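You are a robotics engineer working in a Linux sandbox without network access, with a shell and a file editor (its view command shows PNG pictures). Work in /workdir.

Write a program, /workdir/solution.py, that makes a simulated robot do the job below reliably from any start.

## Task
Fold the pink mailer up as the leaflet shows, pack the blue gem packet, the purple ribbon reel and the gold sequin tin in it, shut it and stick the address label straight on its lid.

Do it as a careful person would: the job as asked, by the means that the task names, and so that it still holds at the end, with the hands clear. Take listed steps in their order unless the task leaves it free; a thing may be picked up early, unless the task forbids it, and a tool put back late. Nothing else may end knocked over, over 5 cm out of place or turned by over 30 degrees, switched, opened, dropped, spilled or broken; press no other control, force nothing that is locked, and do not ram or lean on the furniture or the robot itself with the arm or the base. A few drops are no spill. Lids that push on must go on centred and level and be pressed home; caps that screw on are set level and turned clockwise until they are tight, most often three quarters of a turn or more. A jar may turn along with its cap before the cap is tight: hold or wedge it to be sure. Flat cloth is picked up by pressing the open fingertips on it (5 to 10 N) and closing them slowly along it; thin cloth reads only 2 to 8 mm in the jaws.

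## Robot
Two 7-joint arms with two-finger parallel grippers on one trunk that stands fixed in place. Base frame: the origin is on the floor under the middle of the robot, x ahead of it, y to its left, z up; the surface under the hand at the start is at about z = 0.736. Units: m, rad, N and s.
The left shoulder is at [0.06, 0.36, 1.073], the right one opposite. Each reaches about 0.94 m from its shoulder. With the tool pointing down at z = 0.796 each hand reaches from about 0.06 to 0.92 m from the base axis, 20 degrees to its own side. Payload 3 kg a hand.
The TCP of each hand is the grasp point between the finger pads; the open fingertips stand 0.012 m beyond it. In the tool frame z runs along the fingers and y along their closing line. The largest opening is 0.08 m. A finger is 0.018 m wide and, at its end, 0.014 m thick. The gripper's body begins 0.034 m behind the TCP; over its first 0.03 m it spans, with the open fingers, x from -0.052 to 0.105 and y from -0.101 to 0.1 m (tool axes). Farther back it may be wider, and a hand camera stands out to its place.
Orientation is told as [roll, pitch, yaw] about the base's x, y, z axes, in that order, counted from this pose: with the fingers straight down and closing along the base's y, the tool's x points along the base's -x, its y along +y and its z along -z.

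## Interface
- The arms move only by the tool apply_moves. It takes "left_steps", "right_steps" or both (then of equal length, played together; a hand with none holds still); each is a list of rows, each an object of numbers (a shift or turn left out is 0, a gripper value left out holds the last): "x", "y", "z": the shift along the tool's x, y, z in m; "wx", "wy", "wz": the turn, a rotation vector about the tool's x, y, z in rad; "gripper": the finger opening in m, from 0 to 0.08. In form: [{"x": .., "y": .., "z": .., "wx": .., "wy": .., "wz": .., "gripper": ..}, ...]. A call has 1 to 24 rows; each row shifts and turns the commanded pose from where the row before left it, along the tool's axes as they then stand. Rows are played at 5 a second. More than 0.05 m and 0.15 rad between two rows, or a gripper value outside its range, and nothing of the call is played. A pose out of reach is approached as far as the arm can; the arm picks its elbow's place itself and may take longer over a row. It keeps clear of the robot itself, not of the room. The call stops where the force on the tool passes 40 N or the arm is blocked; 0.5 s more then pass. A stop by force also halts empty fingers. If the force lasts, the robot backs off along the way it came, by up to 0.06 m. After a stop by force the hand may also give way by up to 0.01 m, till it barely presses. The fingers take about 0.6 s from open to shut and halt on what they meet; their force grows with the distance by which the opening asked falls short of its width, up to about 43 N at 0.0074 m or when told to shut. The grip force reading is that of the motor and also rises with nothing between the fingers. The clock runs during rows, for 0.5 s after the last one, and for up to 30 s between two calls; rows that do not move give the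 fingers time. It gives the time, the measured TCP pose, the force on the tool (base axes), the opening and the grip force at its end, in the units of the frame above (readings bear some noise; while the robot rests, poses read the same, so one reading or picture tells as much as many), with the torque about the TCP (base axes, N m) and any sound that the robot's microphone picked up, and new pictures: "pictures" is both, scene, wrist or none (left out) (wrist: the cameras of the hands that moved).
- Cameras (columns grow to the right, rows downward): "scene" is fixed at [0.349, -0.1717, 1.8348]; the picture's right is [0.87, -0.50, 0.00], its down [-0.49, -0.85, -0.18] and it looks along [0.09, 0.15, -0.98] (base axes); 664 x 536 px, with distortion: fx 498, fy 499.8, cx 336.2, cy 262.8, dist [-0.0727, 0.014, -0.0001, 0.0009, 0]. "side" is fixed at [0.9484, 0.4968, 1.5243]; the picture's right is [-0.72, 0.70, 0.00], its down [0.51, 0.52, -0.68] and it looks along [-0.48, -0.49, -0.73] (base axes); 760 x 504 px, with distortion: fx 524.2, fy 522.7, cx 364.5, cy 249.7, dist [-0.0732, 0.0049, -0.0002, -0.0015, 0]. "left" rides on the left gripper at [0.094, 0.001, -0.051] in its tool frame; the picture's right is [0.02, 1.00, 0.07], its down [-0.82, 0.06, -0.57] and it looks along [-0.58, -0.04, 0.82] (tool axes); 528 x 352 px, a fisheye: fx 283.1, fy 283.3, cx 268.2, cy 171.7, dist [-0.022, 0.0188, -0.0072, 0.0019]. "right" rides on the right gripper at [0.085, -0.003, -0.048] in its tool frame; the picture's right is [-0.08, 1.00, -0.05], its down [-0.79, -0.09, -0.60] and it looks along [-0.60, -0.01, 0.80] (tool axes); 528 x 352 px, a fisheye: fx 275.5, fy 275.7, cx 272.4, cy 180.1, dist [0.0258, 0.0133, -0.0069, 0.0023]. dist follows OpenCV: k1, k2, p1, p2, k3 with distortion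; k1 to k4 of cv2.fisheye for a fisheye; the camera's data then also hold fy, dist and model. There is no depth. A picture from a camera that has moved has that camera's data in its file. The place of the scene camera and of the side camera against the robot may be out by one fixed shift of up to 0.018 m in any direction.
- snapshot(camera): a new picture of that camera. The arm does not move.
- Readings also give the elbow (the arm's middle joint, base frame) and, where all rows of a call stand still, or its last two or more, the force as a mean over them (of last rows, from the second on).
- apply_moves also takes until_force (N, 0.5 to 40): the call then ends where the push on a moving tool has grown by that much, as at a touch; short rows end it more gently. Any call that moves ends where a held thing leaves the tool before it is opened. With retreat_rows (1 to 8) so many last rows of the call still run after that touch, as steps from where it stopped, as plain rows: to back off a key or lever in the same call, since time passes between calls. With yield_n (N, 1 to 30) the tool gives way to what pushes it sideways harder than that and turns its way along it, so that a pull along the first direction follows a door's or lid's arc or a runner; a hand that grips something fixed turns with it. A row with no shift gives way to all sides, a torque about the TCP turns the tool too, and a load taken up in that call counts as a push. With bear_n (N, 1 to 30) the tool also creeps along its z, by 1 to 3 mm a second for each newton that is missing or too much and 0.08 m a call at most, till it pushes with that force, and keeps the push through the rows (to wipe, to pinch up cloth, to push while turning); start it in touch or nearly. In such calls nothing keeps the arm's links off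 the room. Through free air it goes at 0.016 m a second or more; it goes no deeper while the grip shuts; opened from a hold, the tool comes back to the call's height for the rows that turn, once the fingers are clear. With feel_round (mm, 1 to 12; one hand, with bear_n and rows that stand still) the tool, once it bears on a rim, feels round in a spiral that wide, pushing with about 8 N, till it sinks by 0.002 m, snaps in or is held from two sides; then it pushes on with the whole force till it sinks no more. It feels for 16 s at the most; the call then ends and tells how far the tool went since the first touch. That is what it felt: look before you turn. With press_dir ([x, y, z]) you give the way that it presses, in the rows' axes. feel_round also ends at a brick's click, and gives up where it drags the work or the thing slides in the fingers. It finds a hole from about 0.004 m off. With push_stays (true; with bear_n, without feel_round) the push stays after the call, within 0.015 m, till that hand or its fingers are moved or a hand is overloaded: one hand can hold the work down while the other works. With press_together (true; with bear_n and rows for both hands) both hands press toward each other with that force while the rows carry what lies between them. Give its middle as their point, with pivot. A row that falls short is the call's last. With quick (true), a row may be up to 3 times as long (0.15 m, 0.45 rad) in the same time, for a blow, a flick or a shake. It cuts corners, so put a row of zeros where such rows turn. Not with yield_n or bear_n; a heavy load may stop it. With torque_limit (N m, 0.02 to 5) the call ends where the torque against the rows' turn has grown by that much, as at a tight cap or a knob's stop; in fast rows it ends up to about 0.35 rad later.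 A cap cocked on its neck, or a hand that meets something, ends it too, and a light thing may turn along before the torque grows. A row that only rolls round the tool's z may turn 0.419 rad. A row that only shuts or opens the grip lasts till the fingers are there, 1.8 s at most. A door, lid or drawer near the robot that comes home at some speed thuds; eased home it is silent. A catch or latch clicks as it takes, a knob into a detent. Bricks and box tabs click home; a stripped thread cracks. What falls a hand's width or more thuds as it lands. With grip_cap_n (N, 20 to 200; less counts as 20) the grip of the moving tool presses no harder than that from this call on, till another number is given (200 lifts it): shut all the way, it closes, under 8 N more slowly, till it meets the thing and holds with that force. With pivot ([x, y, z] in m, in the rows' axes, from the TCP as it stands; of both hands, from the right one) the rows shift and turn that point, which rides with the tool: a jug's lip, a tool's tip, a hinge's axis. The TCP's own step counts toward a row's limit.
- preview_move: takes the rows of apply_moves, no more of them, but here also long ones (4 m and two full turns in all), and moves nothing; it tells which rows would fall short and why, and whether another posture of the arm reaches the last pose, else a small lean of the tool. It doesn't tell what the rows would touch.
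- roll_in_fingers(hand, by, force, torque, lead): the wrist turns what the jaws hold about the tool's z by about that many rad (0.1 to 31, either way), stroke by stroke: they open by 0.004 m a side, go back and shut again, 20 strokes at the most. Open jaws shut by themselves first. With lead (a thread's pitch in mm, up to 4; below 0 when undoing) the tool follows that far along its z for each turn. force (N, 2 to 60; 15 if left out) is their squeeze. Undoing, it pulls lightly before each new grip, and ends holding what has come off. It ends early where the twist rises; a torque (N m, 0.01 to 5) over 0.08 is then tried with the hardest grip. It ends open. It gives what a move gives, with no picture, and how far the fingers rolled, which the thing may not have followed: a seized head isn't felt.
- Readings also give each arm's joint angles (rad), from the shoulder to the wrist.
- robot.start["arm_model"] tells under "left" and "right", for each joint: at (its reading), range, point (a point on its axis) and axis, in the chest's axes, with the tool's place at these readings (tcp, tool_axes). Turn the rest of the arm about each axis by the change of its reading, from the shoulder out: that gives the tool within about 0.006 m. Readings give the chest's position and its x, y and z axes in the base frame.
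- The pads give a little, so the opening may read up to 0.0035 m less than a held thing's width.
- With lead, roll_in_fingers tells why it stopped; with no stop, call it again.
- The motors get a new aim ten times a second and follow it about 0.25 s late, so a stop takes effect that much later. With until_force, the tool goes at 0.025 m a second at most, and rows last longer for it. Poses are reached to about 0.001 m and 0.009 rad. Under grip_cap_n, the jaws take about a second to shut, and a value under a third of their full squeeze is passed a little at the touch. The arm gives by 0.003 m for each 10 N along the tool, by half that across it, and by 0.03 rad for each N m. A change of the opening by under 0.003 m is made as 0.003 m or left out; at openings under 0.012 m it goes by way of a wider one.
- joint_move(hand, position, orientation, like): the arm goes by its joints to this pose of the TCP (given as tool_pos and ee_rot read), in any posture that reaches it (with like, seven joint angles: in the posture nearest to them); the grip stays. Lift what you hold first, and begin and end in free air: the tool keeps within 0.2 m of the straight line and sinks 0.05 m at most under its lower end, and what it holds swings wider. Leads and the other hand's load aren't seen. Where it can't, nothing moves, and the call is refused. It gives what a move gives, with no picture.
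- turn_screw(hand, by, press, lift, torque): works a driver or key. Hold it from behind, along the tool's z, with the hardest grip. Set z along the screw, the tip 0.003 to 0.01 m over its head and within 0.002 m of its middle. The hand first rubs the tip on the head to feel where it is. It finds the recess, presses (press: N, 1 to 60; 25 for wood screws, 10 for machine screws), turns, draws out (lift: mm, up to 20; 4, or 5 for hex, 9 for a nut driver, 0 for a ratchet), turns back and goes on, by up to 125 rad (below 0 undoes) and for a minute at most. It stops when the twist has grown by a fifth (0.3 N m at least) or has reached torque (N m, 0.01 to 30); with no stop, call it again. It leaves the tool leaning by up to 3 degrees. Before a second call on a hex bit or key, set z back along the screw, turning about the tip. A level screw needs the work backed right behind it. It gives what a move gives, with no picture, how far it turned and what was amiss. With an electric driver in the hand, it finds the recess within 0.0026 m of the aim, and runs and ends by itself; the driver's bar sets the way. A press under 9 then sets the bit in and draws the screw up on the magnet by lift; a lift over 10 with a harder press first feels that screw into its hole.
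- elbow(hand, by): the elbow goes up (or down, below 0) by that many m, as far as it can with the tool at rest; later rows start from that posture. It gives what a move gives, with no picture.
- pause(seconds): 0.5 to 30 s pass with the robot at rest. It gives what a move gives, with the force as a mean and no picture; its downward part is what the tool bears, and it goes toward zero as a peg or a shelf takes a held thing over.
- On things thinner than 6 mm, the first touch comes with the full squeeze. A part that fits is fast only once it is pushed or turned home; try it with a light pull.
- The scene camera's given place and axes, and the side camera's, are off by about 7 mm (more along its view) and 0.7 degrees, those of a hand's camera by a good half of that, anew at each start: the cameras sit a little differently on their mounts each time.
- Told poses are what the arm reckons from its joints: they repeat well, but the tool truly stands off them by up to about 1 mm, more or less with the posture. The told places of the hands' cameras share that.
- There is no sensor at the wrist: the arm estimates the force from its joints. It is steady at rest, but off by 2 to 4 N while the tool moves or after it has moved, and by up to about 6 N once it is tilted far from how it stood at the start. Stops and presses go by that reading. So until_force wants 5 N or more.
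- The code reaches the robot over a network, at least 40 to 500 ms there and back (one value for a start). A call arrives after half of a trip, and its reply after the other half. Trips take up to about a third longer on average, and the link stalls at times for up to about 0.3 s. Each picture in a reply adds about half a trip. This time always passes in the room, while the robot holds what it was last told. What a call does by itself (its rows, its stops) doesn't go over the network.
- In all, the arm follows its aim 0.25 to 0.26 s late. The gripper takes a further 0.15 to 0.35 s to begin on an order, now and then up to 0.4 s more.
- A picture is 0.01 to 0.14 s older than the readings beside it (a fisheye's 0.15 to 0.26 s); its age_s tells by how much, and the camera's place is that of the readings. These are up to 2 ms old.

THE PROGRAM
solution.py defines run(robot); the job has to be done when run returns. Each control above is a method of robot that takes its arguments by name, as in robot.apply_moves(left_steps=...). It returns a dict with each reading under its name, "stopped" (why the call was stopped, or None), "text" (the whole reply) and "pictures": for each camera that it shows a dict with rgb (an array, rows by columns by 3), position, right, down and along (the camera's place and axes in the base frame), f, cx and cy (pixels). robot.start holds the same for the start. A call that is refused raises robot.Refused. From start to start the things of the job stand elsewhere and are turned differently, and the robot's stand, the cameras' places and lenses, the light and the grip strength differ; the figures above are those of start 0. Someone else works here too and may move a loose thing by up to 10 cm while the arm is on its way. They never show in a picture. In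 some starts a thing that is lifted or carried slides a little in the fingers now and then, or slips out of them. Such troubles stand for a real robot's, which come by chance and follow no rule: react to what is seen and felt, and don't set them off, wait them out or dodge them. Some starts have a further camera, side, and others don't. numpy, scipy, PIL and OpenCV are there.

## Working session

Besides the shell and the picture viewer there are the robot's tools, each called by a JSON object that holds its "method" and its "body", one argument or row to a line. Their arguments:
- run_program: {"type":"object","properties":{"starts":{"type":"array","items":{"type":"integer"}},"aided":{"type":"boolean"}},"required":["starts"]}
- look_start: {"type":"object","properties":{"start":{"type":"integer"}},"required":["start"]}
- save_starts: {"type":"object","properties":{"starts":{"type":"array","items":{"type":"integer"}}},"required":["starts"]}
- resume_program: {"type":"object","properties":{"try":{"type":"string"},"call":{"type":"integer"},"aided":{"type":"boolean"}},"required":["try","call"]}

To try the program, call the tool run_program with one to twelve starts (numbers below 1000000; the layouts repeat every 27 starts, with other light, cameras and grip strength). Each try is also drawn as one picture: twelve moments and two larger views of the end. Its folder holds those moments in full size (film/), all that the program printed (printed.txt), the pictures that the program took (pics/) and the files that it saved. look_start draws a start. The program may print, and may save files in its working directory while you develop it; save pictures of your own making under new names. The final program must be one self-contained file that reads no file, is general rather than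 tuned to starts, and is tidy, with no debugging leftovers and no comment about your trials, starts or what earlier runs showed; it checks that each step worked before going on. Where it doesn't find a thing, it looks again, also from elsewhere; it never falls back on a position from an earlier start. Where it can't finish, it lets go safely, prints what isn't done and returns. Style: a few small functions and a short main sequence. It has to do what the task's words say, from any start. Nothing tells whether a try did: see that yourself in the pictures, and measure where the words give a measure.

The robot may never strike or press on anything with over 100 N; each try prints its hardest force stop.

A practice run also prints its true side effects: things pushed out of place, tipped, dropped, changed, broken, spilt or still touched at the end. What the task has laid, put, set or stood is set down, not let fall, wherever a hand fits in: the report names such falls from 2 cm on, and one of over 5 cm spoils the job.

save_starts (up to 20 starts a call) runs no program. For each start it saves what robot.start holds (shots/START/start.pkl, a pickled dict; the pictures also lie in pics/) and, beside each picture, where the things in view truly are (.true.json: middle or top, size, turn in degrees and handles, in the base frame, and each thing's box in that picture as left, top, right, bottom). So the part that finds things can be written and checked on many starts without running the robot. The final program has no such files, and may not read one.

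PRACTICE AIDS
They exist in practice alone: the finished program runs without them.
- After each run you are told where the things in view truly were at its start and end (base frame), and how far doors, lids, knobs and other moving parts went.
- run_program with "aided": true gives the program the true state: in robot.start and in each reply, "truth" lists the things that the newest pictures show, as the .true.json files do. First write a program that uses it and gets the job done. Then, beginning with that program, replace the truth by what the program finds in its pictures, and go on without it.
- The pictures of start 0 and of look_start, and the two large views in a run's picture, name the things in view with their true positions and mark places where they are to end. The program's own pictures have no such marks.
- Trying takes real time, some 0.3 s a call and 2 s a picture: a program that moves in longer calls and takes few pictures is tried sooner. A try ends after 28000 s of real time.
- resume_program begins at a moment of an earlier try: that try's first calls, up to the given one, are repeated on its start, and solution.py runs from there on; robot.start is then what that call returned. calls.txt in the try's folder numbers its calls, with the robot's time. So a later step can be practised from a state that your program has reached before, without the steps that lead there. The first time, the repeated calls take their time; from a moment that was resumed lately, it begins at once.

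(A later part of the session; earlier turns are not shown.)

```bash
cd /workdir; mkdir -p dev v; cat > dev/mont.py <<'E'
import pickle,cv2,numpy as np,sys,json
ims=[]
for i in range(27):
    s=pickle.load(open(f'shots/{i}/start.pkl','rb'))
    im=s['pictures']['scene']['rgb'][:,:,::-1].copy()
    print(i,im.shape,list(s['pictures']),s['left_tool_pos'],s['right_tool_pos'],s['pictures']['scene']['position'],s['chest position'])
    im=cv2.resize(im,(664,536))
    cv2.putText(im,str(i),(10,30),0,1,(0,255,255),2)
    ims.append(im)
for k in range(3):
    cv2.imwrite(f'v/m{k}.png',np.vstack([np.hstack(ims[k*9+r*3:k*9+r*3+3]) for r in range(3)]))
for i in range(27):
    T={}
    for c in ['scene','side','left','right']:
        try:
            for t in json.load(open(f'shots/{i}/pics/000_{c}.true.json'))['things']: T[t['name']]=t
        except Exception as e: pass
    print(i)
    for n,t in T.items():
        if 'size' in t: print('   ',n,t.get('centre',t.get('top')),t['size'],t['yaw'],t.get('tilt'))
E
python3 dev/mont.py
```

```text
0 (536, 664, 3) ['scene', 'right', 'left', 'side'] [0.5438, 0.2581, 1.038] [0.5243, -0.1955, 0.9734] [ 0.349  -0.1717  1.8348] [-0.0001, 0.0001, 1.0729]
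1 (536, 664, 3) ['scene', 'right', 'left', 'side'] [0.5831, 0.1791, 1.0636] [0.5515, -0.1935, 1.0081] [ 0.1895 -0.0627  1.7454] [0.0, -0.0001, 1.0732]
2 (536, 664, 3) ['scene', 'right', 'left', 'side'] [0.624, 0.0162, 1.0142] [0.4128, -0.4683, 0.9942] [0.4862 0.1765 1.8027] [-0.0001, 0.0, 1.0729]
3 (536, 664, 3) ['scene', 'right', 'left', 'side'] [0.6326, 0.2978, 1.0301] [0.6241, -0.1646, 1.0735] [0.1905 0.0383 1.7812] [-0.0001, 0.0001, 1.0731]
4 (536, 664, 3) ['scene', 'right', 'left', 'side'] [0.4905, 0.2439, 1.0622] [0.5645, -0.2924, 0.9992] [0.1245 0.1272 2.1428] [-0.0001, -0.0, 1.073]
5 (536, 664, 3) ['scene', 'right', 'left', 'side'] [0.6305, 0.3007, 1.0932] [0.4724, -0.2139, 1.0464] [ 0.2418 -0.2788  2.1286] [-0.0, 0.0, 1.0731]
6 (536, 664, 3) ['scene', 'right', 'left', 'side'] [0.5669, 0.236, 1.0279] [0.6212, -0.1837, 0.9934] [ 0.6559 -0.0887  1.8747] [0.0002, -0.0, 1.0729]
7 (536, 664, 3) ['scene', 'right', 'left', 'side'] [0.4879, 0.1844, 1.0636] [0.4882, -0.2371, 1.0596] [ 0.273  -0.3206  2.0876] [0.0001, -0.0001, 1.0731]
8 (536, 664, 3) ['scene', 'right', 'left', 'side'] [0.6114, 0.1533, 1.0063] [0.5034, -0.2092, 1.0066] [ 0.2175 -0.0022  1.7472] [0.0, -0.0001, 1.073]
9 (536, 664, 3) ['scene', 'right', 'left', 'side'] [0.5307, 0.2872, 1.0079] [0.5014, -0.2102, 1.0629] [ 0.4499 -0.191   1.7666] [0.0001, 0.0001, 1.0731]
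10 (536, 664, 3) ['scene', 'right', 'left', 'side'] [0.5029, 0.2333, 1.0758] [0.6491, -0.2224, 1.0529] [ 0.3912 -0.0102  1.8447] [0.0, 0.0, 1.073]
11 (536, 664, 3) ['scene', 'right', 'left', 'side'] [0.6466, 0.2244, 0.9991] [0.5878, -0.3205, 1.086] [ 0.1691 -0.0101  1.7236] [-0.0002, -0.0001, 1.0728]
12 (536, 664, 3) ['scene', 'right', 'left', 'side'] [0.6432, 0.22, 1.0318] [0.6085, -0.3171, 1.0206] [0.315  0.0252 1.8111] [-0.0002, -0.0, 1.0729]
13 (536, 664, 3) ['scene', 'right', 'left', 'side'] [0.5095, 0.1534, 1.0108] [0.4132, -0.3251, 1.0107] [ 0.4209 -0.1549  1.759 ] [0.0001, 0.0, 1.0728]
14 (536, 664, 3) ['scene', 'right', 'left', 'side'] [0.4825, 0.0521, 1.0012] [0.5554, -0.4071, 0.994] [ 0.4455 -0.0191  1.759 ] [-0.0, -0.0001, 1.0729]
15 (536, 664, 3) ['scene', 'right', 'left', 'side'] [0.5353, 0.2495, 1.0109] [0.5989, -0.333, 1.0134] [ 0.2997 -0.1049  1.7201] [0.0, -0.0001, 1.0731]
16 (536, 664, 3) ['scene', 'right', 'left', 'side'] [0.4808, 0.0651, 0.992] [0.4515, -0.3597, 1.0046] [ 0.2771 -0.265   1.7495] [-0.0, 0.0001, 1.0732]
17 (536, 664, 3) ['scene', 'right', 'left', 'side'] [0.4939, 0.2091, 1.0569] [0.595, -0.2097, 1.0036] [ 0.3411 -0.3141  1.8028] [-0.0001, 0.0, 1.0731]
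18 (536, 664, 3) ['scene', 'right', 'left', 'side'] [0.564, 0.1449, 0.9924] [0.6052, -0.2441, 1.0446] [0.1768 0.0364 1.7048] [0.0002, -0.0002, 1.073]
19 (536, 664, 3) ['scene', 'right', 'left', 'side'] [0.6127, 0.2771, 1.0629] [0.5075, -0.3152, 1.0251] [0.2872 0.028  1.752 ] [-0.0, 0.0001, 1.0728]
20 (536, 664, 3) ['scene', 'right', 'left', 'side'] [0.5816, 0.199, 1.0826] [0.5162, -0.2604, 0.9768] [ 0.2839 -0.289   1.7474] [-0.0001, -0.0002, 1.0731]
21 (536, 664, 3) ['scene', 'right', 'left', 'side'] [0.6323, 0.2748, 0.9981] [0.59, -0.2477, 1.0129] [0.224  0.1872 1.7196] [-0.0, -0.0001, 1.073]
22 (536, 664, 3) ['scene', 'right', 'left', 'side'] [0.5481, 0.1681, 1.0086] [0.4711, -0.3544, 1.0161] [0.2357 0.322  2.0302] [-0.0002, -0.0, 1.0729]
23 (536, 664, 3) ['scene', 'right', 'left', 'side'] [0.5106, 0.3412, 1.009] [0.5603, -0.1143, 1.0123] [ 0.3068 -0.0996  1.7461] [-0.0, -0.0001, 1.073]
24 (536, 664, 3) ['scene', 'right', 'left', 'side'] [0.6113, 0.1461, 1.045] [0.5133, -0.4228, 1.0542] [0.2884 0.0065 1.7602] [-0.0, 0.0002, 1.0732]
25 (536, 664, 3) ['scene', 'right', 'left', 'side'] [0.4799, 0.074, 1.0173] [0.5384, -0.4059, 1.0257] [0.4857 0.0391 1.7809] [-0.0001, 0.0, 1.073]
26 (536, 664, 3) ['scene', 'right', 'left', 'side'] [0.5867, 0.1116, 1.0526] [0.448, -0.3754, 1.0509] [ 0.2572 -0.1576  1.8196] [-0.0002, 0.0001, 1.073]
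0
    pink mailer [0.497, 0.017, 0.738] [0.176, 0.103, 0.003] -55.0 0
    blue gem packet [0.398, 0.312, 0.744] [0.074, 0.046, 0.016] 179.0 0
    pink mailer inside [0.501, 0.019, 0.739] [0.132, 0.076] -55.0 None
    purple ribbon reel [0.68, 0.342, 0.744] [0.056, 0.056, 0.015] -160.0 0
    gold sequin tin [0.426, -0.312, 0.745] [0.044, 0.044, 0.017] 132.0 0
    address label [0.43, -0.425, 0.812] [0.056, 0.07, 0.0] -87.0 0
    label feeder [0.478, -0.422, 0.774] [0.12, 0.118, 0.075] -87.0 0
1
    pink mailer [0.533, 0.042, 0.745] [0.176, 0.103, 0.003] -125.0 0
    blue gem packet [0.558, 0.312, 0.751] [0.068, 0.041, 0.016] -156.0 0
    pink mailer inside [0.536, 0.04, 0.747] [0.132, 0.076] -125.0 None
    purple ribbon reel [0.384, 0.16, 0.751] [0.051, 0.051, 0.015] 108.0 0
    gold sequin tin [0.429, -0.326, 0.751] [0.047, 0.047, 0.015] -64.0 0
    address label [0.573, -0.403, 0.819] [0.056, 0.07, 0.0] -93.0 0
    label feeder [0.621, -0.405, 0.781] [0.12, 0.118, 0.075] -93.0 0
2
    pink mailer [0.506, -0.231, 0.746] [0.176, 0.103, 0.003] 161.0 0
    blue gem packet [0.562, 0.224, 0.752] [0.067, 0.041, 0.016] 79.0 0
    pink mailer inside [0.505, -0.235, 0.747] [0.132, 0.076] 161.0 None
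    purple ribbon reel [0.425, -0.556, 0.752] [0.052, 0.052, 0.015] 132.0 0
    gold sequin tin [0.519, 0.124, 0.753] [0.051, 0.051, 0.017] 39.0 0
    address label [0.528, -0.514, 0.819] [0.056, 0.07, 0.0] -91.0 0
    label feeder [0.576, -0.515, 0.782] [0.12, 0.118, 0.075] -91.0 0
3
    pink mailer [0.464, 0.05, 0.739] [0.176, 0.103, 0.003] -123.0 0
    blue gem packet [0.387, 0.31, 0.746] [0.069, 0.042, 0.017] -35.0 0
    pink mailer inside [0.467, 0.047, 0.74] [0.132, 0.076] -123.0 None
    purple ribbon reel [0.55, 0.391, 0.745] [0.053, 0.053, 0.015] -62.0 0
    gold sequin tin [0.404, -0.357, 0.746] [0.051, 0.051, 0.017] 34.0 0
    address label [0.513, -0.322, 0.813] [0.056, 0.07, 0.0] -109.0 0
    label feeder [0.558, -0.338, 0.775] [0.12, 0.118, 0.075] -109.0 0
4
    pink mailer [0.491, -0.016, 0.741] [0.176, 0.103, 0.003] -90.0 0
    blue gem packet [0.458, 0.375, 0.748] [0.072, 0.044, 0.017] 4.0 0
    pink mailer inside [0.495, -0.016, 0.742] [0.132, 0.076] -90.0 None
    purple ribbon reel [0.432, 0.299, 0.748] [0.048, 0.048, 0.017] 99.0 0
    gold sequin tin [0.336, -0.346, 0.747] [0.049, 0.049, 0.016] 60.0 0
    address label [0.581, -0.362, 0.815] [0.056, 0.07, 0.0] -58.0 0
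    label feeder [0.622, -0.336, 0.777] [0.12, 0.118, 0.075] -58.0 0
5
    pink mailer [0.513, -0.018, 0.75] [0.176, 0.103, 0.003] -72.0 0
    blue gem packet [0.488, 0.286, 0.757] [0.072, 0.044, 0.016] -156.0 0
    pink mailer inside [0.516, -0.016, 0.752] [0.132, 0.076] -72.0 None
    purple ribbon reel [0.604, 0.199, 0.757] [0.048, 0.048, 0.016] 106.0 0
    gold sequin tin [0.747, -0.201, 0.757] [0.05, 0.05, 0.017] -126.0 0
    address label [0.558, -0.419, 0.824] [0.056, 0.07, 0.0] -54.0 0
    label feeder [0.597, -0.391, 0.786] [0.12, 0.118, 0.075] -54.0 0
6
    pink mailer [0.555, 0.057, 0.744] [0.176, 0.103, 0.003] -159.0 0
    blue gem packet [0.532, 0.376, 0.751] [0.075, 0.046, 0.015] 179.0 0
    pink mailer inside [0.556, 0.053, 0.746] [0.132, 0.076] -159.0 None
    purple ribbon reel [0.636, 0.303, 0.751] [0.052, 0.052, 0.016] -22.0 0
    gold sequin tin [0.451, -0.402, 0.751] [0.051, 0.051, 0.016] 130.0 0
    address label [0.543, -0.385, 0.818] [0.056, 0.07, 0.0] -99.0 0
    label feeder [0.591, -0.392, 0.78] [0.12, 0.118, 0.075] -99.0 0
7
    pink mailer [0.545, -0.05, 0.74] [0.176, 0.103, 0.003] -103.0 0
    blue gem packet [0.703, 0.178, 0.747] [0.077, 0.047, 0.016] 46.0 0
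    pink mailer inside [0.549, -0.05, 0.742] [0.132, 0.076] -103.0 None
    purple ribbon reel [0.479, 0.23, 0.747] [0.054, 0.054, 0.015] -104.0 0
    gold sequin tin [0.475, -0.32, 0.747] [0.051, 0.051, 0.016] 116.0 0
    address label [0.62, -0.349, 0.814] [0.056, 0.07, 0.0] -124.0 0
    label feeder [0.659, -0.377, 0.776] [0.12, 0.118, 0.075] -124.0 0
8
    pink mailer [0.582, -0.005, 0.732] [0.176, 0.103, 0.003] -111.0 0
    blue gem packet [0.469, 0.192, 0.739] [0.068, 0.042, 0.017] -4.0 0
    pink mailer inside [0.586, -0.007, 0.733] [0.132, 0.076] -111.0 None
    purple ribbon reel [0.511, 0.264, 0.739] [0.052, 0.052, 0.016] 86.0 0
    gold sequin tin [0.788, -0.188, 0.738] [0.049, 0.049, 0.015] -133.0 0
    address label [0.516, -0.506, 0.806] [0.056, 0.07, 0.0] -68.0 0
9
    pink mailer [0.648, -0.022, 0.735] [0.176, 0.103, 0.003] -32.0 0
    blue gem packet [0.583, 0.23, 0.742] [0.074, 0.046, 0.017] -100.0 0
    pink mailer inside [0.65, -0.018, 0.736] [0.132, 0.076] -32.0 None
    purple ribbon reel [0.491, -0.168, 0.742] [0.053, 0.053, 0.017] -60.0 0
    gold sequin tin [0.476, 0.348, 0.741] [0.05, 0.05, 0.015] -130.0 0
    address label [0.614, -0.337, 0.809] [0.056, 0.07, 0.0] -84.0 0
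    label feeder [0.662, -0.332, 0.771] [0.12, 0.118, 0.075] -84.0 0
10
    pink mailer [0.619, -0.013, 0.736] [0.176, 0.103, 0.003] 63.0 0
    blue gem packet [0.46, 0.301, 0.742] [0.076, 0.047, 0.015] 180.0 0
    pink mailer inside [0.616, -0.011, 0.738] [0.132, 0.076] 63.0 None
    purple ribbon reel [0.699, 0.274, 0.742] [0.051, 0.051, 0.015] -104.0 0
    gold sequin tin [0.539, -0.262, 0.742] [0.048, 0.048, 0.015] -31.0 0
    address label [0.578, -0.371, 0.81] [0.056, 0.07, 0.0] -83.0 0
    label feeder [0.626, -0.365, 0.772] [0.12, 0.118, 0.075] -83.0 0
11
    pink mailer [0.454, -0.038, 0.743] [0.176, 0.103, 0.003] -133.0 0
    blue gem packet [0.533, 0.221, 0.75] [0.077, 0.047, 0.017] 127.0 0
    pink mailer inside [0.457, -0.041, 0.744] [0.132, 0.076] -133.0 None
    purple ribbon reel [0.364, -0.334, 0.75] [0.052, 0.052, 0.016] 108.0 0
    gold sequin tin [0.418, 0.139, 0.75] [0.05, 0.05, 0.017] 69.0 0
    address label [0.5, -0.435, 0.817] [0.056, 0.07, 0.0] -95.0 0
    mailer leaflet [0.795, -0.009, 0.874] [0.42, 0.193, 0.265] -83.0 0
    label feeder [0.548, -0.439, 0.779] [0.12, 0.118, 0.075] -95.0 0
12
    pink mailer [0.578, 0.033, 0.737] [0.176, 0.103, 0.003] -48.0 0
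    blue gem packet [0.44, 0.292, 0.743] [0.077, 0.047, 0.016] -65.0 0
    pink mailer inside [0.581, 0.036, 0.738] [0.132, 0.076] -48.0 None
    purple ribbon reel [0.549, 0.233, 0.744] [0.049, 0.049, 0.017] -53.0 0
    gold sequin tin [0.586, -0.214, 0.743] [0.045, 0.045, 0.015] -53.0 0
    address label [0.676, -0.336, 0.811] [0.056, 0.07, 0.0] -96.0 0
    label feeder [0.724, -0.341, 0.773] [0.12, 0.118, 0.075] -96.0 0
13
    pink mailer [0.514, -0.091, 0.748] [0.176, 0.103, 0.003] -87.0 0
    blue gem packet [0.514, 0.184, 0.754] [0.07, 0.043, 0.015] -101.0 0
    pink mailer inside [0.518, -0.091, 0.749] [0.132, 0.076] -87.0 None
    purple ribbon reel [0.51, -0.469, 0.754] [0.053, 0.053, 0.016] -68.0 0
    gold sequin tin [0.624, 0.22, 0.754] [0.05, 0.05, 0.015] -119.0 0
    address label [0.628, -0.412, 0.822] [0.056, 0.07, 0.0] -116.0 0
14
    pink mailer [0.541, -0.205, 0.744] [0.176, 0.103, 0.003] -70.0 0
    blue gem packet [0.676, 0.084, 0.75] [0.074, 0.045, 0.015] 0.0 0
    pink mailer inside [0.545, -0.203, 0.746] [0.132, 0.076] -70.0 None
    purple ribbon reel [0.521, 0.197, 0.751] [0.052, 0.052, 0.016] -162.0 0
    gold sequin tin [0.525, -0.468, 0.751] [0.051, 0.051, 0.017] 162.0 0
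    address label [0.645, -0.508, 0.818] [0.056, 0.07, 0.0] -74.0 0
    label feeder [0.691, -0.495, 0.78] [0.12, 0.118, 0.075] -74.0 0
15
    pink mailer [0.526, -0.018, 0.74] [0.176, 0.103, 0.003] -92.0 0
    blue gem packet [0.582, 0.26, 0.748] [0.073, 0.045, 0.017] -102.0 0
    pink mailer inside [0.53, -0.018, 0.742] [0.132, 0.076] -92.0 None
    purple ribbon reel [0.324, 0.202, 0.747] [0.05, 0.05, 0.016] 98.0 0
    gold sequin tin [0.605, -0.264, 0.746] [0.045, 0.045, 0.015] -97.0 0
    address label [0.654, -0.375, 0.814] [0.056, 0.07, 0.0] -94.0 0
    label feeder [0.702, -0.379, 0.776] [0.12, 0.118, 0.075] -94.0 0
16
    pink mailer [0.356, -0.098, 0.749] [0.176, 0.103, 0.003] -98.0 0
    blue gem packet [0.417, 0.171, 0.756] [0.074, 0.045, 0.015] 147.0 0
    pink mailer inside [0.36, -0.098, 0.751] [0.132, 0.076] -98.0 None
    purple ribbon reel [0.342, -0.384, 0.756] [0.051, 0.051, 0.016] 15.0 0
    gold sequin tin [0.532, 0.142, 0.755] [0.047, 0.047, 0.015] -81.0 0
    address label [0.474, -0.476, 0.823] [0.056, 0.07, 0.0] -104.0 0
    label feeder [0.52, -0.488, 0.785] [0.12, 0.118, 0.075] -104.0 0
17
    pink mailer [0.515, 0.029, 0.743] [0.176, 0.103, 0.003] -88.0 0
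    blue gem packet [0.388, 0.326, 0.75] [0.072, 0.044, 0.017] -96.0 0
    pink mailer inside [0.519, 0.029, 0.744] [0.132, 0.076] -88.0 None
    purple ribbon reel [0.64, 0.249, 0.749] [0.049, 0.049, 0.016] 130.0 0
    gold sequin tin [0.472, -0.216, 0.749] [0.048, 0.048, 0.015] 86.0 0
    address label [0.612, -0.407, 0.817] [0.056, 0.07, 0.0] -60.0 0
    label feeder [0.654, -0.383, 0.779] [0.12, 0.118, 0.075] -60.0 0
18
    pink mailer [0.391, -0.017, 0.74] [0.176, 0.103, 0.003] -94.0 0
    blue gem packet [0.441, 0.283, 0.747] [0.073, 0.045, 0.017] -132.0 0
    pink mailer inside [0.395, -0.018, 0.742] [0.132, 0.076] -94.0 None
    purple ribbon reel [0.578, 0.132, 0.747] [0.05, 0.05, 0.016] 93.0 0
    gold sequin tin [0.461, -0.262, 0.747] [0.051, 0.051, 0.015] 133.0 0
    address label [0.634, -0.308, 0.814] [0.056, 0.07, 0.0] -69.0 0
    label feeder [0.678, -0.29, 0.776] [0.12, 0.118, 0.075] -69.0 0
19
    pink mailer [0.461, -0.071, 0.734] [0.176, 0.103, 0.003] -57.0 0
    blue gem packet [0.386, -0.305, 0.741] [0.07, 0.043, 0.017] 139.0 0
    pink mailer inside [0.465, -0.069, 0.736] [0.132, 0.076] -57.0 None
    purple ribbon reel [0.377, 0.307, 0.74] [0.05, 0.05, 0.015] -34.0 0
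    gold sequin tin [0.54, 0.347, 0.741] [0.047, 0.047, 0.016] 87.0 0
    address label [0.497, -0.369, 0.808] [0.056, 0.07, 0.0] -126.0 0
    label feeder [0.536, -0.397, 0.77] [0.12, 0.118, 0.075] -126.0 0
20
    pink mailer [0.438, -0.034, 0.741] [0.176, 0.103, 0.003] -84.0 0
    blue gem packet [0.603, 0.204, 0.747] [0.077, 0.047, 0.015] 30.0 0
    pink mailer inside [0.442, -0.033, 0.742] [0.132, 0.076] -84.0 None
    purple ribbon reel [0.398, 0.264, 0.747] [0.053, 0.053, 0.017] 171.0 0
    gold sequin tin [0.451, -0.362, 0.747] [0.044, 0.044, 0.015] 91.0 0
    address label [0.584, -0.308, 0.814] [0.056, 0.07, 0.0] -120.0 0
    label feeder [0.626, -0.332, 0.777] [0.12, 0.118, 0.075] -120.0 0
21
    pink mailer [0.549, 0.064, 0.75] [0.176, 0.103, 0.003] 106.0 0
    blue gem packet [0.482, -0.23, 0.757] [0.071, 0.043, 0.016] -44.0 0
    pink mailer inside [0.545, 0.063, 0.752] [0.132, 0.076] 106.0 None
    purple ribbon reel [0.394, 0.18, 0.757] [0.051, 0.051, 0.016] 57.0 0
    gold sequin tin [0.502, 0.332, 0.756] [0.051, 0.051, 0.015] -12.0 0
    address label [0.686, -0.238, 0.824] [0.056, 0.07, 0.0] -74.0 0
    label feeder [0.732, -0.225, 0.786] [0.12, 0.118, 0.075] -74.0 0
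22
    pink mailer [0.549, -0.122, 0.75] [0.176, 0.103, 0.003] 93.0 0
    blue gem packet [0.385, -0.317, 0.757] [0.07, 0.043, 0.017] -76.0 0
    pink mailer inside [0.545, -0.122, 0.752] [0.132, 0.076] 93.0 None
    purple ribbon reel [0.508, 0.287, 0.756] [0.05, 0.05, 0.015] 122.0 0
    gold sequin tin [0.424, 0.106, 0.757] [0.044, 0.044, 0.016] 107.0 0
    address label [0.59, -0.413, 0.824] [0.056, 0.07, 0.0] -70.0 0
    label feeder [0.635, -0.397, 0.786] [0.12, 0.118, 0.075] -70.0 0
23
    pink mailer [0.573, 0.062, 0.749] [0.176, 0.103, 0.003] -37.0 0
    blue gem packet [0.681, 0.338, 0.755] [0.071, 0.043, 0.015] -20.0 0
    pink mailer inside [0.575, 0.065, 0.75] [0.132, 0.076] -37.0 None
    purple ribbon reel [0.501, -0.261, 0.755] [0.051, 0.051, 0.015] 35.0 0
    gold sequin tin [0.543, 0.379, 0.755] [0.048, 0.048, 0.015] 124.0 0
    address label [0.724, -0.194, 0.823] [0.056, 0.07, 0.0] -112.0 0
    label feeder [0.768, -0.212, 0.785] [0.12, 0.118, 0.075] -112.0 0
24
    pink mailer [0.497, -0.116, 0.749] [0.176, 0.103, 0.003] -131.0 0
    blue gem packet [0.442, 0.131, 0.755] [0.073, 0.045, 0.015] -132.0 0
    pink mailer inside [0.5, -0.118, 0.75] [0.132, 0.076] -131.0 None
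    purple ribbon reel [0.458, 0.242, 0.755] [0.052, 0.052, 0.016] -147.0 0
    gold sequin tin [0.389, -0.376, 0.756] [0.045, 0.045, 0.017] 8.0 0
    address label [0.518, -0.456, 0.822] [0.056, 0.07, 0.0] -111.0 0
    label feeder [0.563, -0.474, 0.785] [0.12, 0.118, 0.075] -111.0 0
25
    pink mailer [0.627, -0.223, 0.743] [0.176, 0.103, 0.003] -25.0 0
    blue gem packet [0.692, 0.146, 0.749] [0.07, 0.043, 0.016] -159.0 0
    pink mailer inside [0.628, -0.22, 0.744] [0.132, 0.076] -25.0 None
    purple ribbon reel [0.751, 0.261, 0.749] [0.051, 0.051, 0.016] 21.0 0
    gold sequin tin [0.524, -0.493, 0.749] [0.049, 0.049, 0.015] 1.0 0
    address label [0.631, -0.501, 0.816] [0.056, 0.07, 0.0] -116.0 0
    label feeder [0.674, -0.522, 0.779] [0.12, 0.118, 0.075] -116.0 0
26
    pink mailer [0.509, -0.113, 0.746] [0.176, 0.103, 0.003] -70.0 0
    blue gem packet [0.58, 0.213, 0.753] [0.074, 0.045, 0.016] 66.0 0
    pink mailer inside [0.513, -0.111, 0.747] [0.132, 0.076] -70.0 None
    purple ribbon reel [0.35, 0.027, 0.753] [0.049, 0.049, 0.017] -116.0 0
    gold sequin tin [0.324, -0.468, 0.753] [0.049, 0.049, 0.017] -24.0 0
    address label [0.577, -0.4, 0.82] [0.056, 0.07, 0.0] -112.0 0
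    label feeder [0.622, -0.418, 0.782] [0.12, 0.118, 0.075] -112.0 0
```

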